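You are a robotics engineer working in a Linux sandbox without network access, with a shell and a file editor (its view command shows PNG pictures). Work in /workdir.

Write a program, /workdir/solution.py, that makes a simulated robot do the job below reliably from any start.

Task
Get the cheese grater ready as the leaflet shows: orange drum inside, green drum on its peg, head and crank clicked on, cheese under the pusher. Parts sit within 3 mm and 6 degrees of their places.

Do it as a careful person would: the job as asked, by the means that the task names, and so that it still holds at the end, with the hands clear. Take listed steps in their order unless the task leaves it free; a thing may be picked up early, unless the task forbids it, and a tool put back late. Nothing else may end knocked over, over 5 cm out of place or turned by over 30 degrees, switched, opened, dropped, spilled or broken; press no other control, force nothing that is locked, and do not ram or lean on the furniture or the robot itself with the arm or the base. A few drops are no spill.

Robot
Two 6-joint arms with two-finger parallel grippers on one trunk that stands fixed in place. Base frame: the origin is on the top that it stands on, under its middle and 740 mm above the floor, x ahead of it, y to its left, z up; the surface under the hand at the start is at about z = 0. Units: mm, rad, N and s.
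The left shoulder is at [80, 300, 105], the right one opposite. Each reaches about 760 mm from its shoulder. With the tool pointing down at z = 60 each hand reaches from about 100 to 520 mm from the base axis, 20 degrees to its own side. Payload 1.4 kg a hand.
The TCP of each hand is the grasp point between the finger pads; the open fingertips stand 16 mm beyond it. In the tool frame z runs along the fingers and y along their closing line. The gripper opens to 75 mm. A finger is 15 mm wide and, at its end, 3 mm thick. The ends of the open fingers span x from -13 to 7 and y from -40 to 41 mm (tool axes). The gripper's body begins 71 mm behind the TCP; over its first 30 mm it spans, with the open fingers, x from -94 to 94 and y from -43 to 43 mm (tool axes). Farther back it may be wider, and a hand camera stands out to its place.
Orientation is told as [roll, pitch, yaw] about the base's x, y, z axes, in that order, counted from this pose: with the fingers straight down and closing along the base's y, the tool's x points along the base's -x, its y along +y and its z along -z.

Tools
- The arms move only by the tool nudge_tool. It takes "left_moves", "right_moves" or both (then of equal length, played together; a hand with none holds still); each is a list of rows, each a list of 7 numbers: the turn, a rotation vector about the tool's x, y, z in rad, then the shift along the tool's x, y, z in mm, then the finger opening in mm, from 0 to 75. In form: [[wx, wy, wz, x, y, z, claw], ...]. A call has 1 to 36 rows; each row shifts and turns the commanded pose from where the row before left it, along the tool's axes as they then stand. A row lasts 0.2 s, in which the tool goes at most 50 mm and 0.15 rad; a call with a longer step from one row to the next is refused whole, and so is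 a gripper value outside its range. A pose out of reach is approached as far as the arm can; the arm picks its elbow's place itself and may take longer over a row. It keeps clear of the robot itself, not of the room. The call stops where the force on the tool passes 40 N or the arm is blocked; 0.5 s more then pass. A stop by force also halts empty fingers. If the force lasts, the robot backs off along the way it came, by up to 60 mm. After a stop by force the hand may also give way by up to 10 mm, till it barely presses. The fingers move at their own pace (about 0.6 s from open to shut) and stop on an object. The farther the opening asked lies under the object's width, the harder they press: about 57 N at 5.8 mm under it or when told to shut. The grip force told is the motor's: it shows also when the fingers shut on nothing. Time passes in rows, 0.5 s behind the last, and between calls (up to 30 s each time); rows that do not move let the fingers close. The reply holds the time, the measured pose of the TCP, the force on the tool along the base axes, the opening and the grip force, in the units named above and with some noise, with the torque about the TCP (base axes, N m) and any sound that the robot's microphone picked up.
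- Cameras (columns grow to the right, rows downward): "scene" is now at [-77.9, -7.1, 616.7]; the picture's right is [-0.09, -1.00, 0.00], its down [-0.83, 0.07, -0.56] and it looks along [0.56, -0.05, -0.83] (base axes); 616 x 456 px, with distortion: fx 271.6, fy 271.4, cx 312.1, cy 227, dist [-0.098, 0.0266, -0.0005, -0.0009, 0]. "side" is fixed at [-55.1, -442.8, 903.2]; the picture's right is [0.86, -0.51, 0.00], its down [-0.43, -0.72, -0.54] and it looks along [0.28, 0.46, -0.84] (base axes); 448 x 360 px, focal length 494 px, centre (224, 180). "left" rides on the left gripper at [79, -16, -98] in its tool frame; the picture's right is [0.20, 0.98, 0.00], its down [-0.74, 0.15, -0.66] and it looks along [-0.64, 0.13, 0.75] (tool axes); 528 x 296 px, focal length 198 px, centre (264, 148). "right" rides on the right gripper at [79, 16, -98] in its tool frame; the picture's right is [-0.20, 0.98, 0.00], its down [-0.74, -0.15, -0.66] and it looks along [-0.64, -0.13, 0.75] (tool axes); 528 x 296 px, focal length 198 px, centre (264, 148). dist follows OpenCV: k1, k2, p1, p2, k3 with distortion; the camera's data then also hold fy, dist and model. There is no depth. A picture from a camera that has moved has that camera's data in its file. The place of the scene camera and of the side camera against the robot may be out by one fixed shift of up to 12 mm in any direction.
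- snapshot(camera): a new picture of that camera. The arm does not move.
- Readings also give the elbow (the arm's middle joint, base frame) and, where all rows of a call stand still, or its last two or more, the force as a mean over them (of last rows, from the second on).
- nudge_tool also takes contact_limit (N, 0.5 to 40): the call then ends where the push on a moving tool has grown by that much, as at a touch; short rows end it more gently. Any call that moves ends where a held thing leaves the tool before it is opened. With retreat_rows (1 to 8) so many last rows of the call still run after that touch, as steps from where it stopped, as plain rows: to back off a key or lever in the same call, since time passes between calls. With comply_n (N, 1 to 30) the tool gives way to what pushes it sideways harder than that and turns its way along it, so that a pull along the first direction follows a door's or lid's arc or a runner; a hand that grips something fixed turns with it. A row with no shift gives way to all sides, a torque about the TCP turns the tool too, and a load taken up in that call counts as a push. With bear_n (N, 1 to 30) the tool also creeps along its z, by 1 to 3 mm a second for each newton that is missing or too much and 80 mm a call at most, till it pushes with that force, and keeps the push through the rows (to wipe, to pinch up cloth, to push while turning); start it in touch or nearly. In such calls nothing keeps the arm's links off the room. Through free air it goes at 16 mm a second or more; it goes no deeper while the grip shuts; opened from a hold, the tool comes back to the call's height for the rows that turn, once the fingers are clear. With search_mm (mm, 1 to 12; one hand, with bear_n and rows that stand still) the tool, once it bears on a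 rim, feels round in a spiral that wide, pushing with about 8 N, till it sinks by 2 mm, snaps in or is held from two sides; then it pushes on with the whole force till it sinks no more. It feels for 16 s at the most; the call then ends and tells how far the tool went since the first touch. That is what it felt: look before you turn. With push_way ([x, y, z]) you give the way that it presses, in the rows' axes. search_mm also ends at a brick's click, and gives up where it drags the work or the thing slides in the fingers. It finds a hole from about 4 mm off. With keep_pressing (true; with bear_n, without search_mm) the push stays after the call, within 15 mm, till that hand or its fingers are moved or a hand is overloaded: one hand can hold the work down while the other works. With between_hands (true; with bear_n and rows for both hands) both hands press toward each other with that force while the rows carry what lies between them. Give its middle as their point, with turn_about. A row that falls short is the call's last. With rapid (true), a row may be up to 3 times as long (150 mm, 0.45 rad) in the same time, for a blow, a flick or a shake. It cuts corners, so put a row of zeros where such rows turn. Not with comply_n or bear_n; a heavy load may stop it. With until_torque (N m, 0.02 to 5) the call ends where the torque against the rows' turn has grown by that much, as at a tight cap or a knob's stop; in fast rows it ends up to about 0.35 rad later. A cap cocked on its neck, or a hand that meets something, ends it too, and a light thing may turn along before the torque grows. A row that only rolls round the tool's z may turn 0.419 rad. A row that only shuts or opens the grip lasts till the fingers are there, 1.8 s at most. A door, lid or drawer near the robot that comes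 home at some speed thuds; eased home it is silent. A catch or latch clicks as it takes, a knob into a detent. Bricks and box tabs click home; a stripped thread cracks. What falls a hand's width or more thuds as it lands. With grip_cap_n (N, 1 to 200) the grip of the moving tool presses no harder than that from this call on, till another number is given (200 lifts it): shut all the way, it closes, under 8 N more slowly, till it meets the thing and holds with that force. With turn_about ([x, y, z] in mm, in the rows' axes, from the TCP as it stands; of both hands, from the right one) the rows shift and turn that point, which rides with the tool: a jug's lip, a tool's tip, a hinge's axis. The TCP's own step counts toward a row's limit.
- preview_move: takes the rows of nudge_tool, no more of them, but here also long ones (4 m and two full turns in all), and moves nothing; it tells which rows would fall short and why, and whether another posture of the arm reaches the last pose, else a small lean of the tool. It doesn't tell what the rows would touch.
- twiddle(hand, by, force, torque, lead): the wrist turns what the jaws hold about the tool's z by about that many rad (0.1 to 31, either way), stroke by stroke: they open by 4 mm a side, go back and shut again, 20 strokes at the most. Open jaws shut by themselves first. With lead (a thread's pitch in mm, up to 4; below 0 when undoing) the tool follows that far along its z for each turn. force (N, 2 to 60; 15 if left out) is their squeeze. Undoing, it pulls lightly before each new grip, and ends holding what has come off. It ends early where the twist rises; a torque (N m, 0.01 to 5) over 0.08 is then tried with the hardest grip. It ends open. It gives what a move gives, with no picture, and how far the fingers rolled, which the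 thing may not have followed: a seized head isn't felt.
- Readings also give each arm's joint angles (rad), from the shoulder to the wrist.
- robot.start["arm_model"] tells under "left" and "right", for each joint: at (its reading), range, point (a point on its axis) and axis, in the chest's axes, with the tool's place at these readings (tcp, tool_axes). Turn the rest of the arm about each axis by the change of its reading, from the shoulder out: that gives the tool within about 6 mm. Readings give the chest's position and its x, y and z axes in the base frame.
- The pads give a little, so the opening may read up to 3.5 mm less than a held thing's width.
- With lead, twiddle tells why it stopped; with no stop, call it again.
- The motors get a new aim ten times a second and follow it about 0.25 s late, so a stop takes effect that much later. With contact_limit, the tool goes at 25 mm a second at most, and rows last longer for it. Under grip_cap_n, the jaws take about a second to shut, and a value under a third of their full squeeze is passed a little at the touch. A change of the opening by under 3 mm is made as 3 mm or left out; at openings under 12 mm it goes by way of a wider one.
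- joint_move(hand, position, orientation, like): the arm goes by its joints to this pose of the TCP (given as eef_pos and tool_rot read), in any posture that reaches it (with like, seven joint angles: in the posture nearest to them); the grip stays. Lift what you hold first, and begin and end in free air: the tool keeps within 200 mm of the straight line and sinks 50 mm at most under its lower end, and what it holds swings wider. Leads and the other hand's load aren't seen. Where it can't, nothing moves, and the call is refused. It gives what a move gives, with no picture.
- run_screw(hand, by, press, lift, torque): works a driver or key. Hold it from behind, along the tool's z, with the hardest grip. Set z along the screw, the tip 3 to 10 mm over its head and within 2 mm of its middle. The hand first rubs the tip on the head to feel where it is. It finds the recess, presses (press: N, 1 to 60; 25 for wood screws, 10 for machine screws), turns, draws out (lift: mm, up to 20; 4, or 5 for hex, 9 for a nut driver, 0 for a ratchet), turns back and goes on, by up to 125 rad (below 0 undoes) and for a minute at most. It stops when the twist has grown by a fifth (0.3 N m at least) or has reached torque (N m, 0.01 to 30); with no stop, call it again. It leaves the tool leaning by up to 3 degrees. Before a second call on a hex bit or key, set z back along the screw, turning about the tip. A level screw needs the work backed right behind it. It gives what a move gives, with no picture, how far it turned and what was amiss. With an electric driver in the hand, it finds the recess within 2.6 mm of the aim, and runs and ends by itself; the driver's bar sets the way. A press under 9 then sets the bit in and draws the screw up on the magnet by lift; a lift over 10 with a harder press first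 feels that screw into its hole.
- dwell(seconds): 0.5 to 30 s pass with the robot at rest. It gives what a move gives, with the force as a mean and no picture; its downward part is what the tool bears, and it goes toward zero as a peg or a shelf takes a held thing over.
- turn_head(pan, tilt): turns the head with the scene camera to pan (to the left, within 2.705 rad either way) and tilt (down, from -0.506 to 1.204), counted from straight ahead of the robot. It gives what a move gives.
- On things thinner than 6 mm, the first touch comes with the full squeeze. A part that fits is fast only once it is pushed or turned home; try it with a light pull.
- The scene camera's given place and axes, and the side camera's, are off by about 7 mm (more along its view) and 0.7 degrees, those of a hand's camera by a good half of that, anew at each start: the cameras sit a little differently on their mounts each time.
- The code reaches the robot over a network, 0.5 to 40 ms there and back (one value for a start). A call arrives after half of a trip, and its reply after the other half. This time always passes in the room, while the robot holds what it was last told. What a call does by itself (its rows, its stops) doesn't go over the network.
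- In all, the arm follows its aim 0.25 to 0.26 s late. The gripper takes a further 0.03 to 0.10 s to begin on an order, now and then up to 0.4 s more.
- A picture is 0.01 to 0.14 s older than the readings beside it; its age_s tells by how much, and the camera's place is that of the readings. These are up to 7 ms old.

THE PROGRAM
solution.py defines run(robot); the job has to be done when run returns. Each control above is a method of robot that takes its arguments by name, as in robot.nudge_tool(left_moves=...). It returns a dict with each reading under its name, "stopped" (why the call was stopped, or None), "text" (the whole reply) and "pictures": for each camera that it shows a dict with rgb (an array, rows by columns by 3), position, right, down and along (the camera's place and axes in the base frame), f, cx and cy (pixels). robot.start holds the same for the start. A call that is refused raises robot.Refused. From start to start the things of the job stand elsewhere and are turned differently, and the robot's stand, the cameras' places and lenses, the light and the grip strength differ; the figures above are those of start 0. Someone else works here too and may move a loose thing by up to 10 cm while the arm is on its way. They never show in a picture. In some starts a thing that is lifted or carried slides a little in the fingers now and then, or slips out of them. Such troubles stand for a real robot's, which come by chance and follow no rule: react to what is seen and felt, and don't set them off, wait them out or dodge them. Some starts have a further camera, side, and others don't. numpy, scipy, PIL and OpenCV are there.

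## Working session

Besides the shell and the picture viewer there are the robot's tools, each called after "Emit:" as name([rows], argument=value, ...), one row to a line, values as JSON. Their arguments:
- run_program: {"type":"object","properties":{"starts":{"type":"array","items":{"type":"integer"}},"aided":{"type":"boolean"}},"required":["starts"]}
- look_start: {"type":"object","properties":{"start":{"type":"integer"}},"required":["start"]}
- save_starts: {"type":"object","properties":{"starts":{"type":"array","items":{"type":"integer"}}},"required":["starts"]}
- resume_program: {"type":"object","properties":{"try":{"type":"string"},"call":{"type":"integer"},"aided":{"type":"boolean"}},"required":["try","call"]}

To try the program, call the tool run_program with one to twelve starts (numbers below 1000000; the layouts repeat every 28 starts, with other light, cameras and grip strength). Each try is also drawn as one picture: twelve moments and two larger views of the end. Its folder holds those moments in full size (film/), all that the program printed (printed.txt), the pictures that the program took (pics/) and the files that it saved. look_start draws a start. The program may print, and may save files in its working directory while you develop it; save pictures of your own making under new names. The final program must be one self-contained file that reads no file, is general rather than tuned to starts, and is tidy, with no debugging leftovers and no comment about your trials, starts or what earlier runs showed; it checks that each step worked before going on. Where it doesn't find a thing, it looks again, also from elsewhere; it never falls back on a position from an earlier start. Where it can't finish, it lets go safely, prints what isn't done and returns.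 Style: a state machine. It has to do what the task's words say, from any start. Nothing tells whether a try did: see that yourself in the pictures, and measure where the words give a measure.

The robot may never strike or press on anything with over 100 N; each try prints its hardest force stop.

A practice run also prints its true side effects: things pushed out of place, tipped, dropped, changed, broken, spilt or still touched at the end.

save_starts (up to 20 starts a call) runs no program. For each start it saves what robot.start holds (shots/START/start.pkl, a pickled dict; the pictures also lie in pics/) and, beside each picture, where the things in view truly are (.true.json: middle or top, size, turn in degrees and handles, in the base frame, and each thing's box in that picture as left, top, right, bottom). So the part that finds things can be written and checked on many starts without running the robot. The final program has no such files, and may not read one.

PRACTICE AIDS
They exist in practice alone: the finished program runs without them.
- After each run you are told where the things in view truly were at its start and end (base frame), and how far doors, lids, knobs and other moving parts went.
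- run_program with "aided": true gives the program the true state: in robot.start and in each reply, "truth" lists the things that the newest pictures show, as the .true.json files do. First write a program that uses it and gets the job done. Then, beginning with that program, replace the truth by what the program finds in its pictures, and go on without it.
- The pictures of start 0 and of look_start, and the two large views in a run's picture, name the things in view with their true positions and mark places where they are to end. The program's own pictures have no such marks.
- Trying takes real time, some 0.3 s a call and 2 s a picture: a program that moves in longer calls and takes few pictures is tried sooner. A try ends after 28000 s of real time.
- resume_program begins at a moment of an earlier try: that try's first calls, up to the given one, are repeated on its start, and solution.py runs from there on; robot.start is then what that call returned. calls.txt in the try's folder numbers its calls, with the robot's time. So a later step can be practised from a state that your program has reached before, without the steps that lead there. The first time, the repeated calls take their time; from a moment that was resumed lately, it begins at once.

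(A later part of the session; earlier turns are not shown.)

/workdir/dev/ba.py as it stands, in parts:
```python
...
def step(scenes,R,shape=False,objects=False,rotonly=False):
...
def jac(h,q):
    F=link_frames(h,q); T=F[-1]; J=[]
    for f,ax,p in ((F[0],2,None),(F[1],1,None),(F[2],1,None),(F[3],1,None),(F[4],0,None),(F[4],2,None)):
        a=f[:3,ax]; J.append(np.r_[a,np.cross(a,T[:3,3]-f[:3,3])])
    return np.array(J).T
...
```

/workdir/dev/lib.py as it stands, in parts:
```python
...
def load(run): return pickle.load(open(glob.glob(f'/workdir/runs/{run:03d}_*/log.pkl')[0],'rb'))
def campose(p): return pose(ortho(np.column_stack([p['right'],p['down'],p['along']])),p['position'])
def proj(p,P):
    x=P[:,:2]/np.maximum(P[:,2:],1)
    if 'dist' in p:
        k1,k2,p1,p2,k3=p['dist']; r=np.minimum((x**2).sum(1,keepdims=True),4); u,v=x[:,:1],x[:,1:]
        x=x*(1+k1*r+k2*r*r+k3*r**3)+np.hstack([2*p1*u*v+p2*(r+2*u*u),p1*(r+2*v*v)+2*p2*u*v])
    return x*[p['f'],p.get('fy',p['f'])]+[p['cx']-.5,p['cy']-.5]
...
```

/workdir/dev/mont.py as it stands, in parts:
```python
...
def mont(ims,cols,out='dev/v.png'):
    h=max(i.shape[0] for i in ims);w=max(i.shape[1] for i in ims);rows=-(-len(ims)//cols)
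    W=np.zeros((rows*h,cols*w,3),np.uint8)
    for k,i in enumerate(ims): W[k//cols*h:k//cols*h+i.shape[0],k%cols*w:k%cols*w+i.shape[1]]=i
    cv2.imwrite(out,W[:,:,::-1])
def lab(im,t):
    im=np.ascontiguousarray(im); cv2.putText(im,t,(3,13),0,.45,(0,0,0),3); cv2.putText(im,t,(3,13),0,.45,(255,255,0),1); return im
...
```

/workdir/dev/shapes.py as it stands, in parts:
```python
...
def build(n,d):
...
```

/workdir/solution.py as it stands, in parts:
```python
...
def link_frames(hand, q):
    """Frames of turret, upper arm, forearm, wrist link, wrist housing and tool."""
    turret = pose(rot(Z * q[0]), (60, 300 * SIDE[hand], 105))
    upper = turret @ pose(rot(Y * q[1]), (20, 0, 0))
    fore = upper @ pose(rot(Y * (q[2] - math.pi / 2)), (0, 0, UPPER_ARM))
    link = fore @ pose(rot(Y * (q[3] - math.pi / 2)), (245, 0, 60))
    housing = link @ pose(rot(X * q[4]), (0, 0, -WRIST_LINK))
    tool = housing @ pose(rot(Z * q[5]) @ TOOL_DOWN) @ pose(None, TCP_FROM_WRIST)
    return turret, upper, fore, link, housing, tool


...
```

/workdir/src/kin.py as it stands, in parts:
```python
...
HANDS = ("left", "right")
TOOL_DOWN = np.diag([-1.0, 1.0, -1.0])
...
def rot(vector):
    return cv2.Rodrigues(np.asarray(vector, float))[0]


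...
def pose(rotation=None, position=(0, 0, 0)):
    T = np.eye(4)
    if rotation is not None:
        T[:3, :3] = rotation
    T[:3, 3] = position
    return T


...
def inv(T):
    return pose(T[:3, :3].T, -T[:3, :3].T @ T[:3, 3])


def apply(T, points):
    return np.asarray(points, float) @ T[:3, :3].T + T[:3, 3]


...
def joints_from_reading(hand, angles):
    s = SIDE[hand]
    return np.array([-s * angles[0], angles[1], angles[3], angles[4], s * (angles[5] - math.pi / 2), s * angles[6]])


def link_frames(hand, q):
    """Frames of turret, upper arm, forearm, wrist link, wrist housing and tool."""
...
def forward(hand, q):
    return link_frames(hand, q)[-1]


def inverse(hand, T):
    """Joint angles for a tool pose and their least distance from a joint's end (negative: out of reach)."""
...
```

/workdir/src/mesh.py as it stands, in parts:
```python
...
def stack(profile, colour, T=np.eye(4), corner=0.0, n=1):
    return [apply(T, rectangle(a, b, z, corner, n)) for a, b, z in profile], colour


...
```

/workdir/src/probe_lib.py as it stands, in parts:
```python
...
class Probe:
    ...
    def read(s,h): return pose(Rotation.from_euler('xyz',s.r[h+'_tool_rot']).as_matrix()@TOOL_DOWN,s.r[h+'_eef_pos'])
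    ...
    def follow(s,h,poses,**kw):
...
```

Emit:
run_program(starts=[18], aided=true)

```text
start 18: the program ran to its end; ended at 15 s after 17 calls; force stops 0; side effects: none; picture: runs/013_start18/film.png
truly, at the start (base frame, mm): grater stand middle [277.0, -169.0, 66.0], turned -90.0 degrees; catch cup middle [352.0, 21.0, 41.0], turned 148.0 degrees; coarse drum middle [295.0, 202.0, 73.0], turned -37.0 degrees; fine drum middle [449.0, -280.0, 73.0], turned 85.0 degrees; cheddar cube middle [326.0, -322.0, 30.0], turned 147.0 degrees; food pusher middle [446.0, 140.0, 44.0], turned 60.0 degrees; grater head middle [203.0, 61.0, 83.0], turned 57.0 degrees; grater crank middle [251.0, -359.0, 35.0], turned 50.0 degrees; short beech board middle [335.0, -125.0, 6.0], turned -90.0 degrees; cheese grater leaflet middle [598.0, -95.0, 133.0], turned -91.0 degrees
truly, at the end (base frame, mm): grater stand middle [319.0, -229.0, 87.0], turned -161.0 degrees; catch cup middle [352.0, 21.0, 41.0], turned 148.0 degrees; coarse drum middle [295.0, 202.0, 73.0], turned -37.0 degrees; fine drum middle [463.0, -299.0, 73.0], turned 105.0 degrees; cheddar cube middle [290.0, -351.0, 30.0], turned 136.0 degrees; food pusher middle [446.0, 140.0, 44.0], turned 60.0 degrees; grater head middle [203.0, 61.0, 83.0], turned 57.0 degrees; grater crank middle [235.0, -367.0, 35.0], turned 54.0 degrees; short beech board middle [335.0, -125.0, 6.0], turned -90.0 degrees; cheese grater leaflet middle [598.0, -95.0, 133.0], turned -91.0 degrees
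192.2, 299.1, 344.0]
right_eef_pos: [239.7, -209.1, 97.1]
right_tool_rot: [0.001, -0.002, 1.566]
right_ft_force: [3.2, 2.0, 2.6]
right_mean force: [1.69, 0.95, 1.0]
right_ft_torque: [-0.07, 0.4, -0.07]
right_grip_width: 50.0
right_finger_force: 50.0
right_joint angles: [0.641, -0.175, 0.0, 2.094, 1.222, 1.567, -0.923]
right_elbow: [39.0, -314.9, 365.0]
right joints allow a turn about the tool's z of: [3.316, -1.047]
chest position: [0.0, -0.0, 104.8]
chest axes: [[1.0, 0.0, 0.0], [0.0, 1.0, 0.0], [0.0, 0.0, 1.0]]
clock: 8.0
left_eef_pos: [397.5, 294.6, 115.5]
left_tool_rot: [-0.01, 0.009, 0.003]
left_ft_force: [0.8, 0.3, 0.2]
left_mean force: [-0.16, -0.02, -0.15]
left_ft_torque: [0.02, -0.02, 0.0]
left_grip_width: 75.0
left_finger_force: 0.1
left_joint angles: [0.009, 0.436, 0.0, 1.33, 1.384, 1.56, 0.012]
left_elbow: [192.2, 299.1, 344.0]
right_eef_pos: [236.0, -206.7, 125.9]
right_tool_rot: [0.044, -0.005, 1.567]
right_ft_force: [-2.3, -0.9, -13.0]
right_mean force: [-2.22, -1.73, -12.98]
right_ft_torque: [-0.06, 0.13, -0.01]
right_grip_width: 49.8
right_finger_force: 50.6
right_joint angles: [0.639, -0.157, 0.0, 1.967, 1.365, 1.539, -0.929]
right_elbow: [43.0, -312.9, 365.9]
right joints allow a turn about the tool's z of: [3.316, -1.047]
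chest position: [0.0, -0.0, 104.8]
chest axes: [[1.0, 0.0, -0.0001], [0.0, 1.0, 0.0001], [0.0001, -0.0001, 1.0]]
pic 9 right 
pic 10 side 
pic 11 scene 
{'name': 'grater stand', 'centre': [271.0, -170.0, 85.0], 'size': [200.0, 180.0, 108.0], 'yaw': -90.0, 'tilt': 12, 'foot_top_z': [8.0, 161.0]}
pic 13 side 
{'name': 'grater stand', 'centre': [329.0, -233.0, 88.0], 'size': [200.0, 180.0, 108.0], 'yaw': -162.0, 'tilt': 14, 'foot_top_z': [9.0, 167.0]}
clock: 13.1
left_eef_pos: [397.5, 294.5, 115.5]
left_tool_rot: [-0.01, 0.009, 0.003]
left_ft_force: [0.8, 0.0, 0.1]
left_ft_torque: [0.0, 0.04, -0.02]
left_grip_width: 75.0
left_finger_force: 0.0
left_joint angles: [0.009, 0.436, 0.0, 1.33, 1.384, 1.56, 0.012]
left_elbow: [192.2, 299.1, 344.0]
right_eef_pos: [282.0, -212.2, 121.6]
right_tool_rot: [0.012, -0.063, 0.295]
right_ft_force: [-0.4, 4.0, 18.5]
right_ft_torque: [-0.72, -0.35, 0.25]
right_grip_width: 50.0
right_finger_force: 50.3
right_joint angles: [0.36, -0.019, 0.0, 1.85, 1.248, 1.562, 0.063]
right_elbow: [74.2, -295.0, 369.0]
right joints allow a turn about the tool's z of: [2.094, -2.269]
chest position: [0.0, -0.0, 104.8]
chest axes: [[1.0, 0.0, 0.0002], [0.0, 1.0, -0.0002], [-0.0002, 0.0002, 1.0]]
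pic 17 side
```

View /workdir/runs/013_start18/film.png

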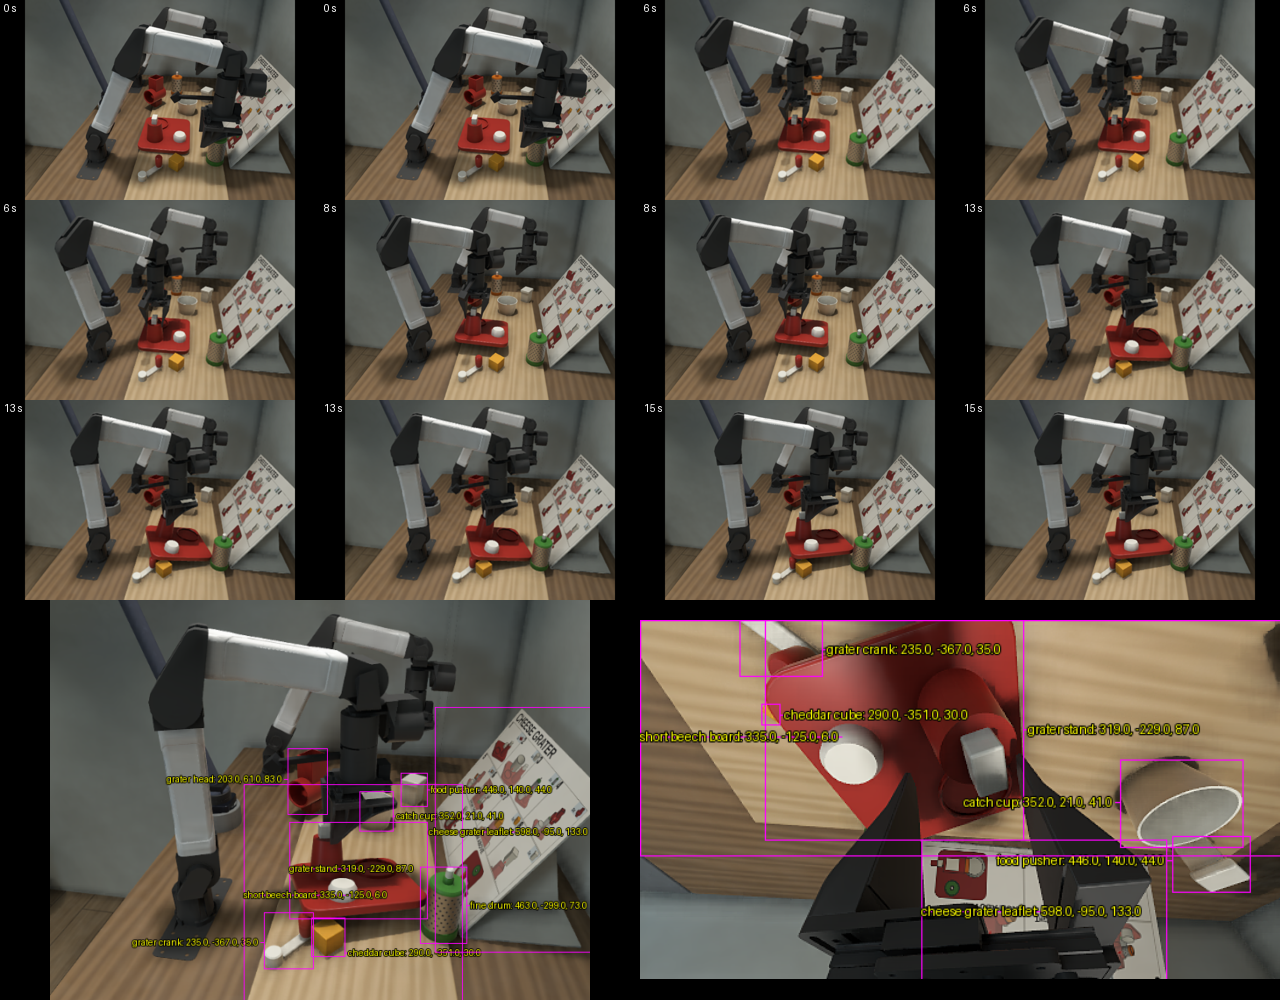

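```bash
cd /workdir && head -20 runs/013_start18/printed.txt; cat runs/013_start18/calls.txt | cut -c1-200; ls runs/013_start18 runs/013_start18/film
```

```text
pic 3 right 
[ -2.4   0.3 -19. ]
pic 5 right 
pic 6 side 
clock: 5.8
left_eef_pos: [397.5, 294.5, 115.5]
left_tool_rot: [-0.01, 0.009, 0.003]
left_ft_force: [0.2, 0.2, 0.1]
left_mean force: [-0.08, 0.03, 0.0]
left_ft_torque: [0.0, -0.01, 0.0]
left_grip_width: 75.0
left_finger_force: 0.1
left_joint angles: [0.009, 0.436, 0.0, 1.33, 1.384, 1.56, 0.012]
left_elbow: [192.2, 299.1, 344.0]
right_eef_pos: [239.7, -209.1, 97.1]
right_tool_rot: [0.001, -0.002, 1.566]
right_ft_force: [3.2, 2.0, 2.6]
right_mean force: [1.69, 0.95, 1.0]
right_ft_torque: [-0.07, 0.4, -0.07]
right_grip_width: 50.0
1 0.8 s nudge_tool
2 3.5 s nudge_tool
3 3.5 s snapshot
4 4.4 s nudge_tool
5 4.4 s snapshot
6 4.4 s snapshot
7 5.8 s nudge_tool
8 8.0 s nudge_tool
9 8.0 s snapshot
10 8.0 s snapshot
11 8.0 s snapshot
12 11.4 s nudge_tool
13 11.4 s snapshot
14 13.1 s nudge_tool
15 14.1 s nudge_tool
16 14.8 s nudge_tool
17 14.8 s snapshot
runs/013_start18:
calls.txt
film
film.png
log.pkl
pics
printed.txt
solution.py

runs/013_start18/film:
00_0s.png
01_0s.png
02_6s.png
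03_6s.png
04_6s.png
05_8s.png
06_8s.png
07_13s.png
08_13s.png
09_13s.png
10_15s.png
11_15s.png
```

```bash
cd /workdir
cat > dev/t.py <<'EOF'
from ba import *
def rd(r,h): return pose(Rotation.from_euler('xyz',r[h+'_tool_rot']).as_matrix()@TOOL_DOWN,r[h+'_eef_pos'])
for run in ('007_start13','007_start14','010_start13','010_start18','013_start18'):
    L=pickle.load(open(f'runs/{run}/log.pkl','rb'))
    for h in HANDS:
        cmd=rd(L[0][2],h); D_=[];T_=[]
        for n,k,r in L[1:]:
            if n=='joint_move': break
            if n!='nudge_tool' or h+'_moves' not in k: continue
            for row in k[h+'_moves']: cmd=cmd@pose(rot(row[:3]),row[3:6])
            if r['stopped'] or any('reach' in x for x in r):
                if run!='013_start18': break
                print([ (x,r[x]) for x in r if 'reach' in x])
            T=rd(r,h); q=inverse(h,T)[0]; qc=inverse(h,cmd)[0]; J=jac(h,q)
            tau=-(J[:3].T@r[h+'_ft_torque']+J[3:].T@r[h+'_ft_force']/1000); D_.append(qc-q); T_.append(tau)
        D_=np.array(D_);T_=np.array(T_)
        if len(D_)<5: continue
        print(run,h,len(D_))
        for j in range(6):
            c=np.polyfit(D_[:,j],T_[:,j],1); print('  ',j,c,'res',np.std(T_[:,j]-np.polyval(c,D_[:,j])).round(3),'dq',np.percentile(D_[:,j]*1000,[0,15,50,85,100]))
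EOF
OMP_NUM_THREADS=1 python3 dev/t.py
```

```text
007_start13 left 31
   0 [33.85  0.06] res 0.331 dq [-17.41  -4.2    1.4    6.09  15.38]
   1 [1.6  0.09] res 0.413 dq [-17.51  -7.14   9.34  17.79  24.13]
   2 [52.53 -0.05] res 0.408 dq [-24.69 -10.6    5.72  11.99  16.45]
   3 [-4.81 -0.02] res 0.492 dq [-22.67 -15.02  -4.96  10.28  26.2 ]
   4 [-0.22  0.04] res 0.173 dq [-19.47 -12.15  -3.6    8.84  22.19]
   5 [2.28 0.03] res 0.091 dq [-13.61  -8.28   0.78   7.08  12.49]
007_start13 right 30
   0 [ 1.08 -0.11] res 0.283 dq [-17.4   -8.38  -0.74   2.73   6.4 ]
   1 [-4.4  -0.03] res 0.346 dq [-20.81 -13.6   -5.12  11.27  18.39]
   2 [63.1  -0.14] res 0.589 dq [-16.98  -9.04   4.42  12.44  15.85]
   3 [-12.7   -0.03] res 0.53 dq [-14.05 -11.2   -3.89   8.13  18.54]
   4 [-3.08 -0.06] res 0.135 dq [-10.94  -8.99   7.98  13.09  21.8 ]
   5 [2.95 0.03] res 0.085 dq [-12.85  -7.56   6.05  13.16  26.98]
007_start14 left 30
   0 [1.8  0.04] res 0.483 dq [-11.36  -4.75   1.87   6.79  11.24]
   1 [-3.37 -0.03] res 0.277 dq [-16.89 -14.19   1.04  12.22  18.89]
   2 [47.09 -0.04] res 0.486 dq [-19.44 -13.94   3.01  14.04  21.07]
   3 [-25.04  -0.03] res 0.46 dq [-13.18  -8.57   0.68   8.68  14.54]
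   4 [-2.2  -0.02] res 0.127 dq [-16.37 -10.19  -2.26   9.01  13.92]
   5 [6.82 0.03] res 0.097 dq [-15.75  -6.55   3.59   9.41  17.89]
007_start14 right 30
   0 [-3.28  0.06] res 0.491 dq [-11.38  -4.95   1.13   5.44  14.13]
   1 [-13.43  -0.04] res 0.41 dq [-17.89  -9.04   2.33  13.3   21.68]
   2 [47.04 -0.23] res 0.73 dq [-29.57 -12.1    6.02  12.77  21.95]
   3 [-9.71 -0.19] res 0.653 dq [-23.87 -14.8   -6.42  11.04  18.23]
   4 [-1.14  0.02] res 0.175 dq [-19.34 -13.15   4.02  11.94  13.38]
   5 [7.16 0.03] res 0.134 dq [-20.02 -11.    -3.17   7.15  11.42]Traceback (most recent call last):
  File "/workdir/dev/t.py", line 6, in <module>
    cmd=rd(L[0][2],h); D_=[];T_=[]
  File "/workdir/dev/t.py", line 2, in rd
    def rd(r,h): return pose(Rotation.from_euler('xyz',r[h+'_tool_rot']).as_matrix()@TOOL_DOWN,r[h+'_eef_pos'])
                                                       ~^^^^^^^^^^^^^^^
IndexError: only integers, slices (`:`), ellipsis (`...`), numpy.newaxis (`None`) and integer or boolean arrays are valid indices
```

```bash
cd /workdir && cat > dev/t2.py <<'EOF'
from lib import *
ims=[]
for s,c in ((0,'scene'),(14,'scene'),(22,'side'),(22,'scene'),(12,'side'),(1,'scene'),(26,'side'),(8,'scene')):
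    st=pickle.load(open(f'shots/{s}/start.pkl','rb')); p=st['pictures'][c]
    xs=np.arange(1100,-300,-3.5); ys=np.arange(900,-700,-4.)
    P=np.stack([*np.meshgrid(xs,ys,indexing='ij'),np.zeros((len(xs),len(ys)))],-1).reshape(-1,3)
    uv=proj(p,apply(inv(campose(p)),P)).reshape(len(xs),len(ys),2).astype(np.float32)
    im=cv2.remap((255*(p['rgb']/255.)**.6).astype(np.uint8),uv,None,cv2.INTER_LINEAR)
    for x in range(-200,1100,200): im[int((1100-x)/3.5),::4]=(0,255,255)
    for y in range(-600,900,200): im[::4,int((900-y)/4)]=(0,255,255)
    ims.append(lab(im,f'{s} {c} grid x1000..-200 y800..-600'))
mont(ims,4)
EOF
OMP_NUM_THREADS=1 python3 dev/t2.py
```

```text
(no output)
```

View /workdir/dev/v.png

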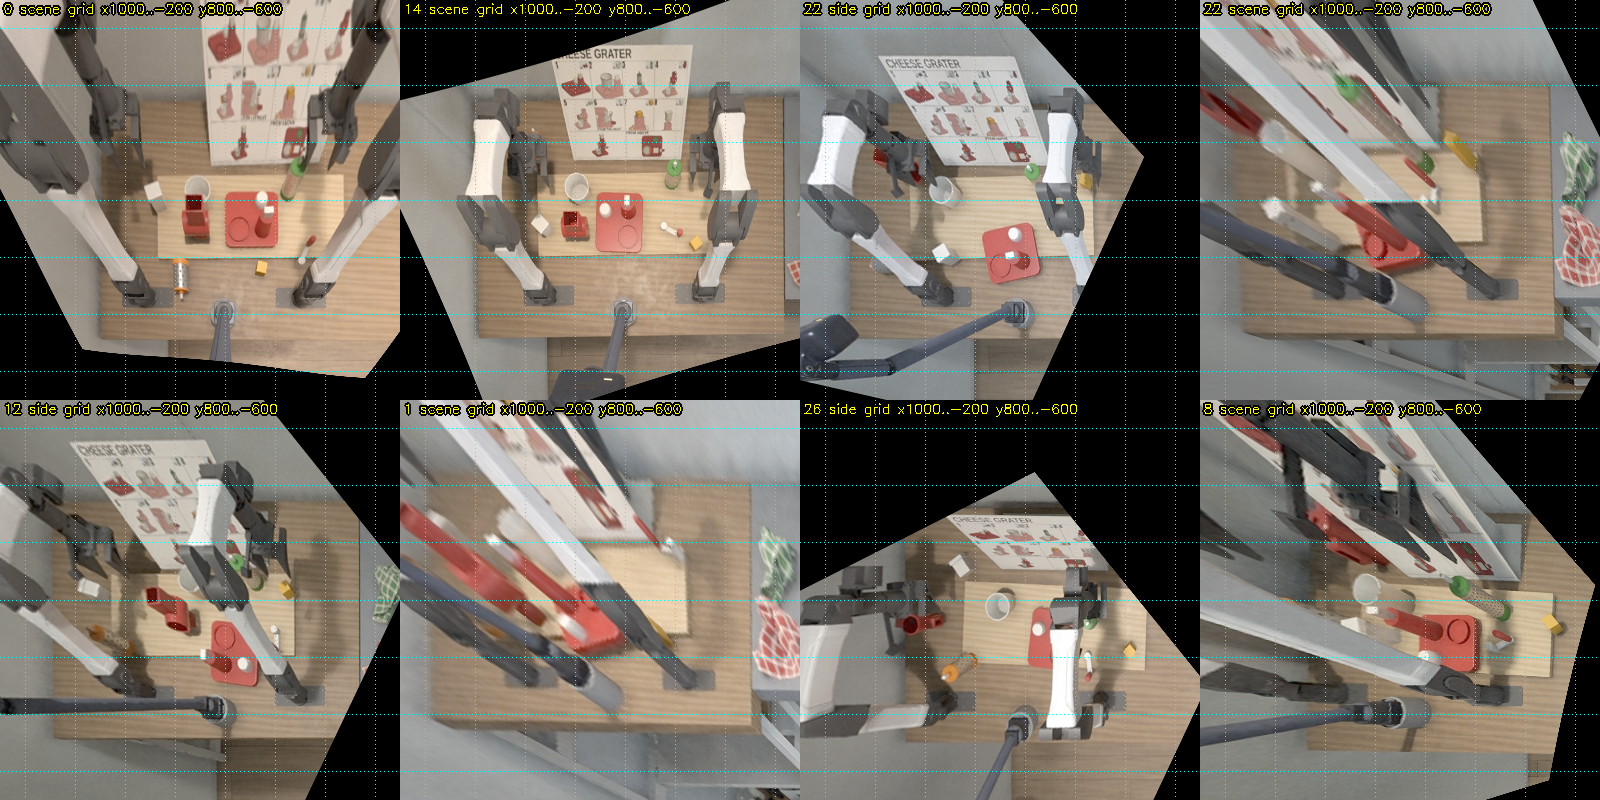

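```bash
cd /workdir && cat > src/probe3.py <<'EOF'

def run(robot):
    p=Probe(robot); h='right'; out=[]
    try:
        T=p.cmd[h].copy()
        for c,w in (((430,-470),(-.55,0,0)),((470,-480),(0,-.6,0)),((330,-520),(-.5,.25,0))):
            R=rot(w)@TOOL_DOWN
            p.follow(h,[pose(R,[*c,80])])
            for z in (30,15,8,2,-4,-10,-16,-8,0,8,20,80):
                if z<0 and abs(p.r[h+'_ft_force'][2])>24 and z<p.cmd[h][2,3]: continue
                r=p.follow(h,[pose(R,[*c,z])]*3); q=inverse(h,p.read(h))[0]; qc=inverse(h,p.cmd[h])[0]
                print(z,np.round(p.read(h)[:3,3],1),np.round((qc-q)*1000),r[h+'_mean force'],r[h+'_ft_torque'],[k for k in r if 'reach' in k]); out.append((q,qc,r[h+'_mean force'],r[h+'_ft_torque']))
    finally: pickle.dump(out,open('log.pkl','wb'))
EOF
cat src/kin.py src/probe_lib.py src/probe3.py > solution.py
cat > dev/t.py <<'EOF'
from ba import *
L=pickle.load(open('runs/007_start26/log.pkl','rb'))
for n,k,r in L:
    if r.get('stopped'):
        q=joints_from_reading('left',r['left_joint angles']); print(r['stopped'][:90],q,[F[:3,3] for F in link_frames('left',q)][2:])
EOF
OMP_NUM_THREADS=1 python3 dev/t.py
```

```text
stopped in row 5 (left hand): the arm was blocked (forearm on something outside); the comm [ 0.49 -0.06  1.88  1.11 -0.28  1.72] [array([ 63.44, 301.85, 368.51]), array([285.76, 421.  , 366.48]), array([299.52, 428.37, 294.15]), array([373.77, 369.27, 150.68])]
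stopped in row 8 (left hand): the arm was blocked (forearm on something outside); the comm [ 0.58 -0.27  2.07  0.81 -0.66 -1.19] [array([ 17.37, 272.13, 359.29]), array([228.47, 410.14, 363.57]), array([260.08, 430.8 , 299.94]), array([353.14, 408.79, 156.94])]
stopped in row 5 (left hand): the force on the tool passed its limit at 40 N (the readings [-0.94  0.23  2.11 -0.    0.57  0.18] [array([106.41, 236.19, 362.35]), array([234.86,  59.57, 236.13]), array([266.37,  16.24, 185.09]), array([377.71,   5.17,  54.43])]
stopped in row 10 (left hand): the arm was blocked (forearm on something outside); the com [-0.8  -1.23  2.75  0.45 -0.13  1.52] [array([-98.86, 464.56, 193.49]), array([ 69.22, 290.45, 264.64]), array([116.43, 241.55, 235.4 ]), array([169.84,  91.34, 170.77])]
```

Emit:
run_program(starts=[22], aided=true)

```text
start 22: the program ran to its end; ended at 47 s after 39 calls; force stops 0; side effects: none; picture: runs/014_start22/film.png
truly, at the start (base frame, mm): grater stand middle [203.0, 30.0, 64.0], turned -79.0 degrees; catch cup middle [399.0, 265.0, 41.0], turned -89.0 degrees; coarse drum middle [165.0, 512.0, 28.0], turned 10.0 degrees; fine drum middle [441.0, -92.0, 73.0], turned -131.0 degrees; cheddar cube middle [446.0, -264.0, 30.0], turned -106.0 degrees; food pusher middle [192.0, 263.0, 44.0], turned 120.0 degrees; grater head middle [464.0, 401.0, 83.0], turned 79.0 degrees; grater crank middle [327.0, -131.0, 35.0], turned -7.0 degrees; short beech board middle [334.0, 73.0, 6.0], turned -89.0 degrees; cheese grater leaflet middle [612.0, 92.0, 133.0], turned -90.0 degrees; long beech board middle [305.0, 75.0, -154.0], turned -90.0 degrees; green napkin middle [424.0, -660.0, 17.0], its own corners [[508.0, -719.0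, 3.0], [439.0, -671.0, 1.0], [324.0, -587.0, 1.0], [425.0, -709.0, 40.0]], 19% lying open; red napkin middle [179.0, -669.0, 19.0], its own corners [[229.0, -734.0, 1.0], [243.0, -616.0, 2.0], [156.0, -545.0, 1.0], [120.0, -793.0, 1.0]], 32% lying open
truly, at the end (base frame, mm): grater stand middle [203.0, 30.0, 64.0], turned -79.0 degrees; catch cup middle [399.0, 265.0, 41.0], turned -89.0 degrees; coarse drum middle [165.0, 512.0, 28.0], turned 10.0 degrees; fine drum middle [441.0, -92.0, 73.0], turned -131.0 degrees; cheddar cube middle [446.0, -264.0, 30.0], turned -106.0 degrees; food pusher middle [192.0, 263.0, 44.0], turned 120.0 degrees; grater head middle [464.0, 401.0, 83.0], turned 79.0 degrees; grater crank middle [327.0, -131.0, 35.0], turned -7.0 degrees; green napkin middle [424.0, -660.0, 17.0], its own corners [[508.0, -719.0, 3.0], [439.0, -671.0, 1.0], [324.0, -587.0, 1.0], [425.0, -709.0, 40.0]], 19% lying open; red napkin middle [179.0, -669.0, 19.0], its own corners [[229.0, -734.0, 1.0], [243.0, -616.0, 2.0], [156.0, -545.0, 1.0], [120.0, -793.0, 1.0]], 32% lying open; short beech board middle [334.0, 73.0, 6.0], turned -89.0 degrees; cheese grater leaflet middle [612.0, 92.0, 133.0], turned -90.0 degrees; long beech board middle [305.0, 75.0, -154.0], turned -90.0 degrees; divider board middle [465.0, -915.0, 32.0], turned -90.0 degrees; slotted rest middle [505.0, -915.0, 10.0], turned -90.0 degrees
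 16.  -6.] [-1.41, 0.21, -1.3] [-0.03, 0.02, 0.05] []
30 [ 472.3 -480.7   36.9] [-4. 12.  7. -3.  8.  3.] [-0.11, 0.73, 1.63] [-0.02, 0.03, -0.03] []
15 [ 471.4 -480.5   23. ] [ -3.  15.   8. -11.   8.   3.] [-0.49, 0.47, 3.82] [-0.1, 0.09, -0.06] []
8 [ 471.4 -480.6   22.5] [ -3.  26.  21. -35.   8.   3.] [-1.43, 0.91, 7.55] [-0.23, 0.12, -0.12] []
2 [ 471.6 -480.9   22.2] [ -2.  35.  32. -54.   7.   3.] [-2.64, 1.03, 11.39] [-0.34, 0.14, -0.18] []
-4 [ 471.3 -480.7   21.5] [ -2.  49.  34. -65.   6.   2.] [-4.54, 1.77, 14.67] [-0.42, 0.2, -0.24] []
-10 [ 471.3 -480.7   20.7] [ -2.  63.  33. -71.   5.   2.] [-5.18, 2.32, 16.41] [-0.48, 0.21, -0.27] []
-16 [ 471.3 -480.8   20.2] [ -2.  76.  37. -85.   6.   3.] [-7.4, 3.6, 19.05] [-0.54, 0.25, -0.27] []
-8 [ 471.3 -480.6   20.9] [ -2.  62.  25. -58.   7.   5.] [-6.05, 3.12, 13.35] [-0.45, 0.15, -0.24] []
0 [ 471.1 -480.4   21.6] [ -3.  50.  11. -31.   7.   6.] [-5.96, 3.37, 10.16] [-0.4, 0.09, -0.18] []
8 [ 471.  -480.4   22.2] [-2. 37. -3. -5.  7.  5.] [-4.72, 3.07, 5.41] [-0.24, 0.0, -0.13] []
20 [ 468.9 -479.4   23.3] [ -2.  19. -18.  14.   6.   5.] [-2.27, 1.8, -0.35] [-0.08, -0.04, -0.03] []
80 [ 468.  -478.2   68.9] [ -3. -12. -22.  18.   6.   6.] [-0.22, 0.78, -1.88] [-0.06, -0.04, -0.04] []
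30 [ 329.2 -521.1   37.1] [  5.  19.   5. -13.  -5. -12.] [0.1, -0.33, 3.53] [0.17, -0.03, -0.02] []
15 [ 329.3 -521.2   36.6] [ -1.  40.  27. -59.   9. -10.] [2.24, 0.87, 10.4] [0.46, 0.04, -0.09] []
8 [ 329.1 -521.5   36.4] [ -3.  52.  34. -78.  19. -11.] [2.84, 1.81, 13.46] [0.55, -0.03, -0.09] []
2 [ 329.3 -521.3   36.3] [ -8.  61.  41. -95.  28.  -9.] [3.1, 2.37, 15.7] [0.67, -0.03, -0.14] []
-4 [ 329.6 -521.6   36. ] [ -10.   72.   47. -110.   34.  -15.] [3.24, 3.73, 18.69] [0.83, -0.03, -0.19] []
-10 [ 329.9 -521.4   35.6] [ -13.   82.   53. -127.   38.  -18.] [3.88, 3.98, 21.38] [0.89, 0.01, -0.22] []
-16 [ 330.3 -520.5   35.3] [ -19.   94.   55. -141.   47.  -17.] [2.96, 5.14, 23.53] [0.92, 0.01, -0.23] []
-8 [ 330.3 -520.4   35.8] [ -20.   78.   46. -118.   48.  -18.] [2.25, 4.72, 19.89] [0.84, -0.04, -0.16] []
0 [ 330.5 -520.3   36.6] [-20.  65.  35. -93.  48. -19.] [1.22, 3.85, 16.05] [0.68, -0.06, -0.11] []
8 [ 330.3 -520.8   37.3] [-19.  52.  24. -67.  48. -20.] [1.25, 4.38, 13.09] [0.52, -0.05, -0.1] []
20 [ 330.1 -520.8   38. ] [-17.  32.   7. -32.  45. -19.] [-0.62, 2.59, 6.6] [0.22, -0.06, 0.0] []
80 [ 326.6 -521.2   73.3] [ -1. -12. -22.  15.  17. -13.] [0.36, -0.3, -1.9] [-0.05, 0.01, 0.04] []
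```

```bash
cd /workdir && cat > dev/t.py <<'EOF'
from ba import *
L=pickle.load(open('runs/014_start22/log.pkl','rb'))
D_=np.array([qc-q for q,qc,F,M in L]); T_=np.array([-(jac('right',q)[:3].T@M+jac('right',q)[3:].T@F/1000) for q,qc,F,M in L])
T2=np.array([-(jac('right',q)[:3].T@np.cross(forward('right',q)[:3,2]*.016,F)+jac('right',q)[3:].T@F/1000) for q,qc,F,M in L])
for T in (T_,T2):
  for j in range(6):
    c=np.polyfit(T[:,j],D_[:,j],1); print(j,'K',1/c[0],'off',c[1],'res',np.std(D_[:,j]-np.polyval(c,T[:,j])).round(4),'range',T[:,j].min(),T[:,j].max())
EOF
OMP_NUM_THREADS=1 python3 dev/t.py
```

```text
0 K 147.7723893633 off -0.0027196382933416343 res 0.0051 range -2.2413279999999998 0.332377
1 K 98.56733451398546 off 0.0050461419059074746 res 0.01 range -0.7550639536770201 7.827761117208772
2 K 74.0771175201062 off -0.003862577975226905 res 0.0053 range -0.9652469591321244 4.900639218700124
3 K 29.381862952744093 off -0.04983520639659139 res 0.0418 range -1.3027928699523954 0.4536927575228072
4 K 24.42505250769031 off 0.007144013683562724 res 0.0116 range -0.12353681032709135 0.9414364968993594
5 K 23.944032861423132 off -0.00025162602254256945 res 0.0059 range -0.38005561086797973 0.09565308306371763
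0 K 149.67202939800364 off -0.0021374465154459853 res 0.0052 range -2.2807908529147913 0.17615318219199988
1 K 101.90978864840594 off 0.005433898943141609 res 0.0099 range -0.8399325187906901 8.07202207713506
2 K 78.75876357913356 off -0.003259965231607744 res 0.0051 range -1.0772592646128638 5.120626650492392
3 K 88.12042821245282 off -0.05813873745314161 res 0.0444 range -0.9750163359286165 0.4813219652126541
4 K 72.6659249061616 off 0.010143570478607733 res 0.0118 range -0.5746273451781926 1.941418751818528
5 K 27.95641976591496 off -0.0015882007565265555 res 0.0062 range -0.34771444980789334 0.14411622314411862
```

```bash
cd /workdir && cat >> dev/t.py <<'EOF'
for d,t in zip(D_,T_): print((d*1000).round(),t)
EOF
OMP_NUM_THREADS=1 python3 dev/t.py | tail -36; head -13 runs/014_start22/printed.txt
```

```text
[ -1.  13.  17. -22.  -9.   5.] [-0.6   1.09  0.78  0.05 -0.06 -0.03]
[ -3.  37.  35. -57.  -5.   1.] [-1.48  4.31  3.18  0.29  0.09 -0.1 ]
[ -8.  45.  47. -79.   5.   0.] [-1.56  5.24  3.72  0.18  0.22 -0.2 ]
[ -9.  55.  54. -94.   7.  -3.] [-1.87  6.3   4.41  0.18  0.28 -0.22]
[ -12.   65.   58. -107.   14.   -4.] [-1.89  7.26  4.71 -0.1   0.36 -0.26]
[ -15.   79.   59. -117.   19.   -6.] [-2.24  7.75  4.9  -0.2   0.36 -0.27]
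[ -18.   86.   67. -132.   25.   -7.] [-2.    7.83  4.59 -0.55  0.47 -0.32]
[ -18.   75.   54. -106.   26.  -10.] [-1.95  6.64  3.94 -0.41  0.29 -0.24]
[-18.  64.  42. -82.  26. -10.] [-1.44  5.62  3.19 -0.45  0.3  -0.2 ]
[-19.  53.  28. -59.  26.  -9.] [-1.06  4.24  1.94 -0.7   0.21 -0.1 ]
[-18.  37.   9. -24.  24.  -8.] [-0.49  1.91  0.2  -0.87  0.08 -0.01]
[ -2. -13.  -6.   1.  16.  -6.] [ 0.11 -0.54 -0.67 -0.29 -0.07 -0.01]
[-4. 12.  7. -3.  8.  3.] [-0.25  0.65  0.39  0.04 -0.1   0.04]
[ -3.  15.   8. -11.   8.   3.] [-0.04  1.55  0.99  0.17  0.02  0.01]
[ -3.  26.  21. -35.   8.   3.] [0.   3.09 1.89 0.32 0.07 0.  ]
[ -2.  35.  32. -54.   7.   3.] [ 0.23  4.68  2.8   0.45  0.17 -0.01]
[ -2.  49.  34. -65.   6.   2.] [0.33 5.89 3.19 0.3  0.22 0.02]
[ -2.  63.  33. -71.   5.   2.] [0.25 6.58 3.51 0.33 0.2  0.03]
[ -2.  76.  37. -85.   6.   3.] [0.13 7.49 3.52 0.02 0.15 0.04]
[ -2.  62.  25. -58.   7.   5.] [ 0.05  5.22  2.19 -0.16  0.14  0.06]
[ -3.  50.  11. -31.   7.   6.] [-0.13  3.88  1.18 -0.44  0.07  0.05]
[-2. 37. -3. -5.  7.  5.] [-0.28  1.96  0.05 -0.62 -0.04  0.1 ]
[ -2.  19. -18.  14.   6.   5.] [-0.3  -0.31 -0.97 -0.6  -0.07  0.06]
[ -3. -12. -22.  18.   6.   6.] [-0.24 -0.76 -0.72 -0.22 -0.01  0.03]
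[  5.  19.   5. -13.  -5. -12.] [ 0.09  1.08  0.68 -0.16  0.22 -0.09]
[ -1.  40.  27. -59.   9. -10.] [-0.64  3.16  2.23 -0.36  0.45 -0.24]
[ -3.  52.  34. -78.  19. -11.] [-1.03  4.16  2.89 -0.44  0.53 -0.27]
[ -8.  61.  41. -95.  28.  -9.] [-1.18  4.82  3.26 -0.59  0.59 -0.29]
[ -10.   72.   47. -110.   34.  -15.] [-1.53  5.67  3.64 -0.86  0.61 -0.31]
[ -13.   82.   53. -127.   38.  -18.] [-1.71  6.49  4.23 -0.94  0.81 -0.37]
[ -19.   94.   55. -141.   47.  -17.] [-1.81  7.05  4.23 -1.3   0.94 -0.38]
[ -20.   78.   46. -118.   48.  -18.] [-1.61  5.96  3.49 -1.16  0.69 -0.32]
[-20.  65.  35. -93.  48. -19.] [-1.2   4.8   2.68 -1.02  0.56 -0.26]
[-19.  52.  24. -67.  48. -20.] [-1.36  3.91  2.14 -0.86  0.33 -0.15]
[-17.  32.   7. -32.  45. -19.] [-0.56  1.93  0.74 -0.65  0.2  -0.07]
[ -1. -12. -22.  15.  17. -13.] [-0.04 -0.57 -0.23  0.2  -0.12  0.  ]
30 [ 431.6 -468.4   38.2] [ -1.  13.  17. -22.  -9.   5.] [0.81, 1.22, 2.85] [0.13, 0.0, 0.01] []
15 [ 431.6 -468.2   37.2] [ -3.  37.  35. -57.  -5.   1.] [3.06, 2.72, 11.22] [0.48, 0.0, -0.05] []
8 [ 431.8 -467.9   37. ] [ -8.  45.  47. -79.   5.   0.] [3.1, 2.87, 13.87] [0.61, 0.04, -0.03] []
2 [ 432.  -467.7   37. ] [ -9.  55.  54. -94.   7.  -3.] [3.45, 3.61, 16.68] [0.71, 0.04, -0.05] []
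-4 [ 432.1 -467.5   36.6] [ -12.   65.   58. -107.   14.   -4.] [2.35, 4.13, 19.44] [0.88, 0.0, -0.04] []
-10 [ 432.1 -467.3   36.5] [ -15.   79.   59. -117.   19.   -6.] [2.04, 5.16, 20.83] [0.91, 0.0, -0.02] []
-16 [ 432.6 -467.    35.9] [ -18.   86.   67. -132.   25.   -7.] [0.62, 5.12, 21.4] [0.94, 0.04, -0.01] []
-8 [ 432.5 -467.3   36.6] [ -18.   75.   54. -106.   26.  -10.] [0.73, 4.91, 18.06] [0.81, 0.0, 0.0] []
0 [ 432.4 -467.3   37.1] [-18.  64.  42. -82.  26. -10.] [-0.06, 3.87, 15.32] [0.69, -0.03, 0.01] []
8 [ 432.2 -466.9   37.9] [-19.  53.  28. -59.  26.  -9.] [-1.97, 3.67, 11.76] [0.52, -0.09, 0.02] []
20 [ 432.2 -467.    38.6] [-18.  37.   9. -24.  24.  -8.] [-3.59, 2.79, 5.64] [0.22, -0.1, 0.05] []
80 [ 428.2 -471.2   75.2] [ -2. -13.  -6.   1.  16.  -6.] [-1.41, 0.21, -1.3] [-0.03, 0.02, 0.05] []
30 [ 472.3 -480.7   36.9] [-4. 12.  7. -3.  8.  3.] [-0.11, 0.73, 1.63] [-0.02, 0.03, -0.03] []
```

```bash
cd /workdir
mkdir -p p && cat > p/00_head.py <<'EOF'
"""Sets up the rotary cheese grater with two arms.

The parts' shapes are fitted to the camera pictures, together with the arms' own errors. A planner picks hands, grips and
paths, and a state machine works through the leaflet's steps, looking at the result of each before it goes on.
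Units are mm, rad and N; a pose is a 4 x 4 matrix.
"""

import math
from collections import namedtuple

import cv2
import numpy as np
from scipy import ndimage
from scipy.spatial.transform import Rotation

EOF
cat > p/10_geometry.py <<'EOF'
# ---------------------------------------------------------------- geometry

X, Y, Z = np.eye(3)
SAME = np.eye(4)
DEG = math.pi / 180


def norm(v):
    return np.linalg.norm(v, axis=-1)


def unit(v):
    v = np.asarray(v, float)
    return v / (norm(v)[..., None] + 1e-12)


def shift(*offset):
    offset = np.asarray(offset if len(offset) == 3 else offset[0], float)
    T = np.tile(SAME, offset.shape[:-1] + (1, 1))
    T[..., :3, 3] = offset
    return T


def turn(axis, angle):
    """Turn (or array of turns) about the x, y or z axis."""
    i = ("xyz".index(axis) + 1) % 3
    j = (i + 1) % 3
    T = np.tile(SAME, np.shape(angle) + (1, 1))
    T[..., i, i] = T[..., j, j] = np.cos(angle)
    T[..., j, i] = np.sin(angle)
    T[..., i, j] = -T[..., j, i]
    return T


def all_round(n):
    return turn("z", np.arange(n) * 2 * math.pi / n)


def inv(T):
    return np.linalg.inv(T)


def apply(T, points):
    """Points (3 or n x 3) taken through a pose or through each of an array of poses."""
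    points = np.asarray(points, float)
    if points.ndim == 1:
        return T[..., :3, :3] @ points + T[..., :3, 3]
    return points @ np.swapaxes(T[..., :3, :3], -1, -2) + T[..., None, :3, 3]


def from_step(step):
    """Pose of a rotation vector and a shift."""
    T = shift(step[3:])
    T[:3, :3] = cv2.Rodrigues(np.array(step[:3], float))[0]
    return T


def to_step(T):
    return np.concatenate([Rotation.from_matrix(T[..., :3, :3]).as_rotvec(), T[..., :3, 3]], axis=-1)


def aligning(a, b):
    """The least turn that takes direction a to direction b."""
    return from_step([*(unit(np.cross(a, b)) * angle_between(a, b)), 0, 0, 0])


def angle_between(a, b):
    return np.arctan2(norm(np.cross(a, b)), np.sum(np.multiply(a, b), axis=-1))


def about(point, T):
    return shift(point) @ T @ shift(-np.asarray(point))


def twists(T):
    """Rows: how space moves (spin, speed at the origin) for unit turns about and shifts along the axes of T."""
    axes = T[:3, :3].T
    return np.block([[axes, np.cross(T[:3, 3], axes)], [np.zeros((3, 3)), axes]])


def heading(T):
    return math.atan2(T[1, 0], T[0, 0])


def wrap(angle):
    return (angle + math.pi) % (2 * math.pi) - math.pi


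def grid(*axes):
    return np.stack(np.meshgrid(*axes, indexing="ij"), axis=-1).reshape(-1, len(axes)).astype(float)


# ---------------------------------------------------------------- arm kinematics

HANDS = ("left", "right")
OTHER = {"left": "right", "right": "left"}
SIDE = {"left": 1.0, "right": -1.0}
BASE = {hand: shift(60, 300 * side, 0) for hand, side in SIDE.items()}
TOOL_DOWN = turn("y", math.pi)
SHOULDER, UPPER_ARM, FOREARM, WRIST_LINK, WRIST_TO_TCP = (20, 0, 105), 264, (245, 0, 60), 74, (44, 0, 166.3)
JOINT_AXES = (2, 1, 1, 1, 0, 2)
JOINT_LOW = np.array([-2.583, -1.535, 0.42, -1.535, -1.44, -2.059])
JOINT_HIGH = np.array([2.583, 2.059, 3.054, 1.535, 1.44, 2.059])


def joints_from_reading(hand, angles):
    s = SIDE[hand]
    return np.array([-s * angles[0], angles[1], angles[3], angles[4], s * (angles[5] - math.pi / 2), s * angles[6]])


def link_frames(hand, q):
    """Frames of turret, upper arm, forearm, wrist link, wrist housing and tool."""
    turret = BASE[hand] @ turn("z", q[..., 0])
    upper = turret @ shift(SHOULDER) @ turn("y", q[..., 1])
    fore = upper @ shift(0, 0, UPPER_ARM) @ turn("y", q[..., 2] - math.pi / 2)
    link = fore @ shift(FOREARM) @ turn("y", q[..., 3] - math.pi / 2)
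    housing = link @ shift(0, 0, -WRIST_LINK) @ turn("x", q[..., 4])
    tool = housing @ turn("z", q[..., 5]) @ (TOOL_DOWN @ shift(WRIST_TO_TCP))
    return turret, upper, fore, link, housing, tool


def forward(hand, q):
    return link_frames(hand, q)[-1]


def joint_twists(hand, q):
    frames = link_frames(hand, q)
    return np.array([twists(frames[min(j, 4)])[axis] for j, axis in enumerate(JOINT_AXES)])


def joint_torques(hand, q, force, point):
    """What a force at a point does at each joint, in N m."""
    return joint_twists(hand, q) @ np.r_[np.cross(point, force), force] / 1000


def joint_room(q):
    return np.minimum(q - JOINT_LOW, JOINT_HIGH - q).min(axis=-1)


def inverse(hand, T):
    """Joint angles for tool poses; joint_room of them is negative where a pose is out of reach."""
    wrist = apply(T, -np.array(WRIST_TO_TCP)) - BASE[hand][:3, 3]
    yaw = np.arctan2(wrist[..., 1], wrist[..., 0])
    M = turn("z", -yaw) @ T @ TOOL_DOWN
    pitch, roll = np.arctan2(M[..., 0, 2], M[..., 2, 2]), np.arctan2(M[..., 1, 0], M[..., 1, 1])
    lean = np.arcsin(np.clip(-M[..., 1, 2], -1, 1))
    out = np.hypot(wrist[..., 0], wrist[..., 1]) - SHOULDER[0] + WRIST_LINK * np.sin(pitch)
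    up = wrist[..., 2] - SHOULDER[2] + WRIST_LINK * np.cos(pitch)
    fore = norm(FOREARM)
    bend = np.arccos(np.clip((out ** 2 + up ** 2 - UPPER_ARM ** 2 - fore ** 2) / (2 * UPPER_ARM * fore), -1, 1))
    shoulder = np.arctan2(out, up) - np.arctan2(fore * np.sin(bend), UPPER_ARM + fore * np.cos(bend))
    elbow = bend + math.atan2(FOREARM[2], FOREARM[0])
    return np.stack([yaw, shoulder, elbow, wrap(pitch + math.pi - shoulder - elbow), lean, roll], axis=-1)


def own_weight_torques(hand, q):
    masses = ((1, 1.2, (0, 0, 130)), (2, 1.0, (120, 0, 50)), (3, 0.45, (0, 0, -50)), (4, 0.4, (0, 0, 0)),
              (5, 0.7, (-35, 0, -95)))
    frames, axes, total = link_frames(hand, q), joint_twists(hand, q), np.zeros(6)
    for link, kg, centre in masses:
        weight = -9.81 * kg * Z
        total[:link + 1] += axes[:link + 1] @ np.r_[np.cross(apply(frames[link], centre), weight), weight] / 1000
    return total


EOF
cat > dev/t.py <<'EOF'
import pickle,glob
for f in ('00_head','10_geometry'): exec(open(f'/workdir/p/{f}.py').read())
from mont import mont,lab
np.set_printoptions(precision=2,suppress=True,linewidth=170)
L=pickle.load(open('runs/007_start13/log.pkl','rb')); E=[]
for n,k,r in L:
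    if 'clock' in r:
        for h in HANDS:
            q=joints_from_reading(h,r[h+'_joint angles']); T=shift(r[h+'_eef_pos']); T[:3,:3]=Rotation.from_euler('xyz',r[h+'_tool_rot']).as_matrix(); T=T@TOOL_DOWN
            E.append(np.r_[to_step(inv(forward(h,q))@T)*[1e3,1e3,1e3,1,1,1],(inverse(h,T)-q)*1e3])
print(np.mean(E,0),np.std(E,0))
E={h:[] for h in HANDS}
for n,k,r in L:
    if n=='snapshot':
        h,p=list(r['pictures'].items())[0]; r=r['state']
        if h in HANDS:
            T=shift(r[h+'_eef_pos']); T[:3,:3]=Rotation.from_euler('xyz',r[h+'_tool_rot']).as_matrix(); T=T@TOOL_DOWN
            C=shift(p['position']); C[:3,:3]=np.column_stack([p['right'],p['down'],p['along']]); E[h].append(to_step(inv(T)@C))
print({k:v for k,v in p.items() if k!='rgb'})
for h in HANDS: print(np.array2string(np.mean(E[h],0),precision=4),np.std(E[h],0)*[1e3,1e3,1e3,1,1,1])
print(L[0][2]['arm_model']['left'])
ims=[]
for s in (2,6,8,9,5,10):
    st=pickle.load(open(f'shots/{s}/start.pkl','rb')); ims.append(st['pictures']['scene']['rgb'])
print([i.shape for i in ims])
EOF
OMP_NUM_THREADS=1 python3 dev/t.py
```

```text
[ 0.15 -0.38 -0.02 -0.05 -0.02 -0.05  0.17 -0.13 -0.03 -0.07 -0.25 -0.11] [1.08 1.11 0.96 0.25 0.19 0.24 0.9  1.02 1.31 1.2  1.39 1.22]
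{'position': array([182.3, 383. ,  97. ]), 'right': array([ 0.82,  0.57, -0.11]), 'down': array([-0.03,  0.23,  0.97]), 'along': array([ 0.58, -0.79,  0.2 ]), 'f': 197.5, 'cx': 264.0, 'cy': 148.0, 'age_s': 0.084}
[ -0.6     -0.4879   1.3037  78.5016 -16.2347 -98.3707] [1.24 1.33 1.16 0.25 0.28 0.19]
[ -0.5154  -0.6321   1.6891  78.7847  16.1593 -97.6762] [1.38 1.39 0.72 0.58 0.63 0.44]
{'at': [0.00768, 0.43703, 0.0, 1.31423, 1.42262, 1.55788, 0.01204], 'range': [[-2.58309, 3.01942], [-1.53589, 2.05949], [0.0, 0.0], [0.03491, 3.05433], [-1.53589, 1.53589], [0.03491, 3.10669], [-2.05949, 2.05949]], 'point': [[60.0, 300.0, -40.9], [80.0, 299.8, 0.0], [80.0, 299.8, 0.0], [191.7, 299.0, 239.2], [443.5, 297.0, 254.3], [480.6, 296.8, 179.1], [440.0, 296.6, 145.1]], 'axis': [[0.0, 0.0, -1.0], [0.0077, 1.0, 0.0], [0.0, 0.0, 0.0], [0.0077, 1.0, 0.0], [0.0077, 1.0, 0.0], [0.9995, -0.0077, -0.0322], [0.0323, 0.0127, 0.9994]], 'slides': [False, False, False, False, False, False, False], 'tcp': [391.8, 294.8, 15.6], 'tool_axes': [[-0.9995, -0.0044, 0.0323], [-0.0048, 0.9999, -0.0126], [-0.0323, -0.0127, -0.9994]]}
[(456, 616, 3), (456, 616, 3), (456, 616, 3), (456, 616, 3), (456, 616, 3), (456, 616, 3)]
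```

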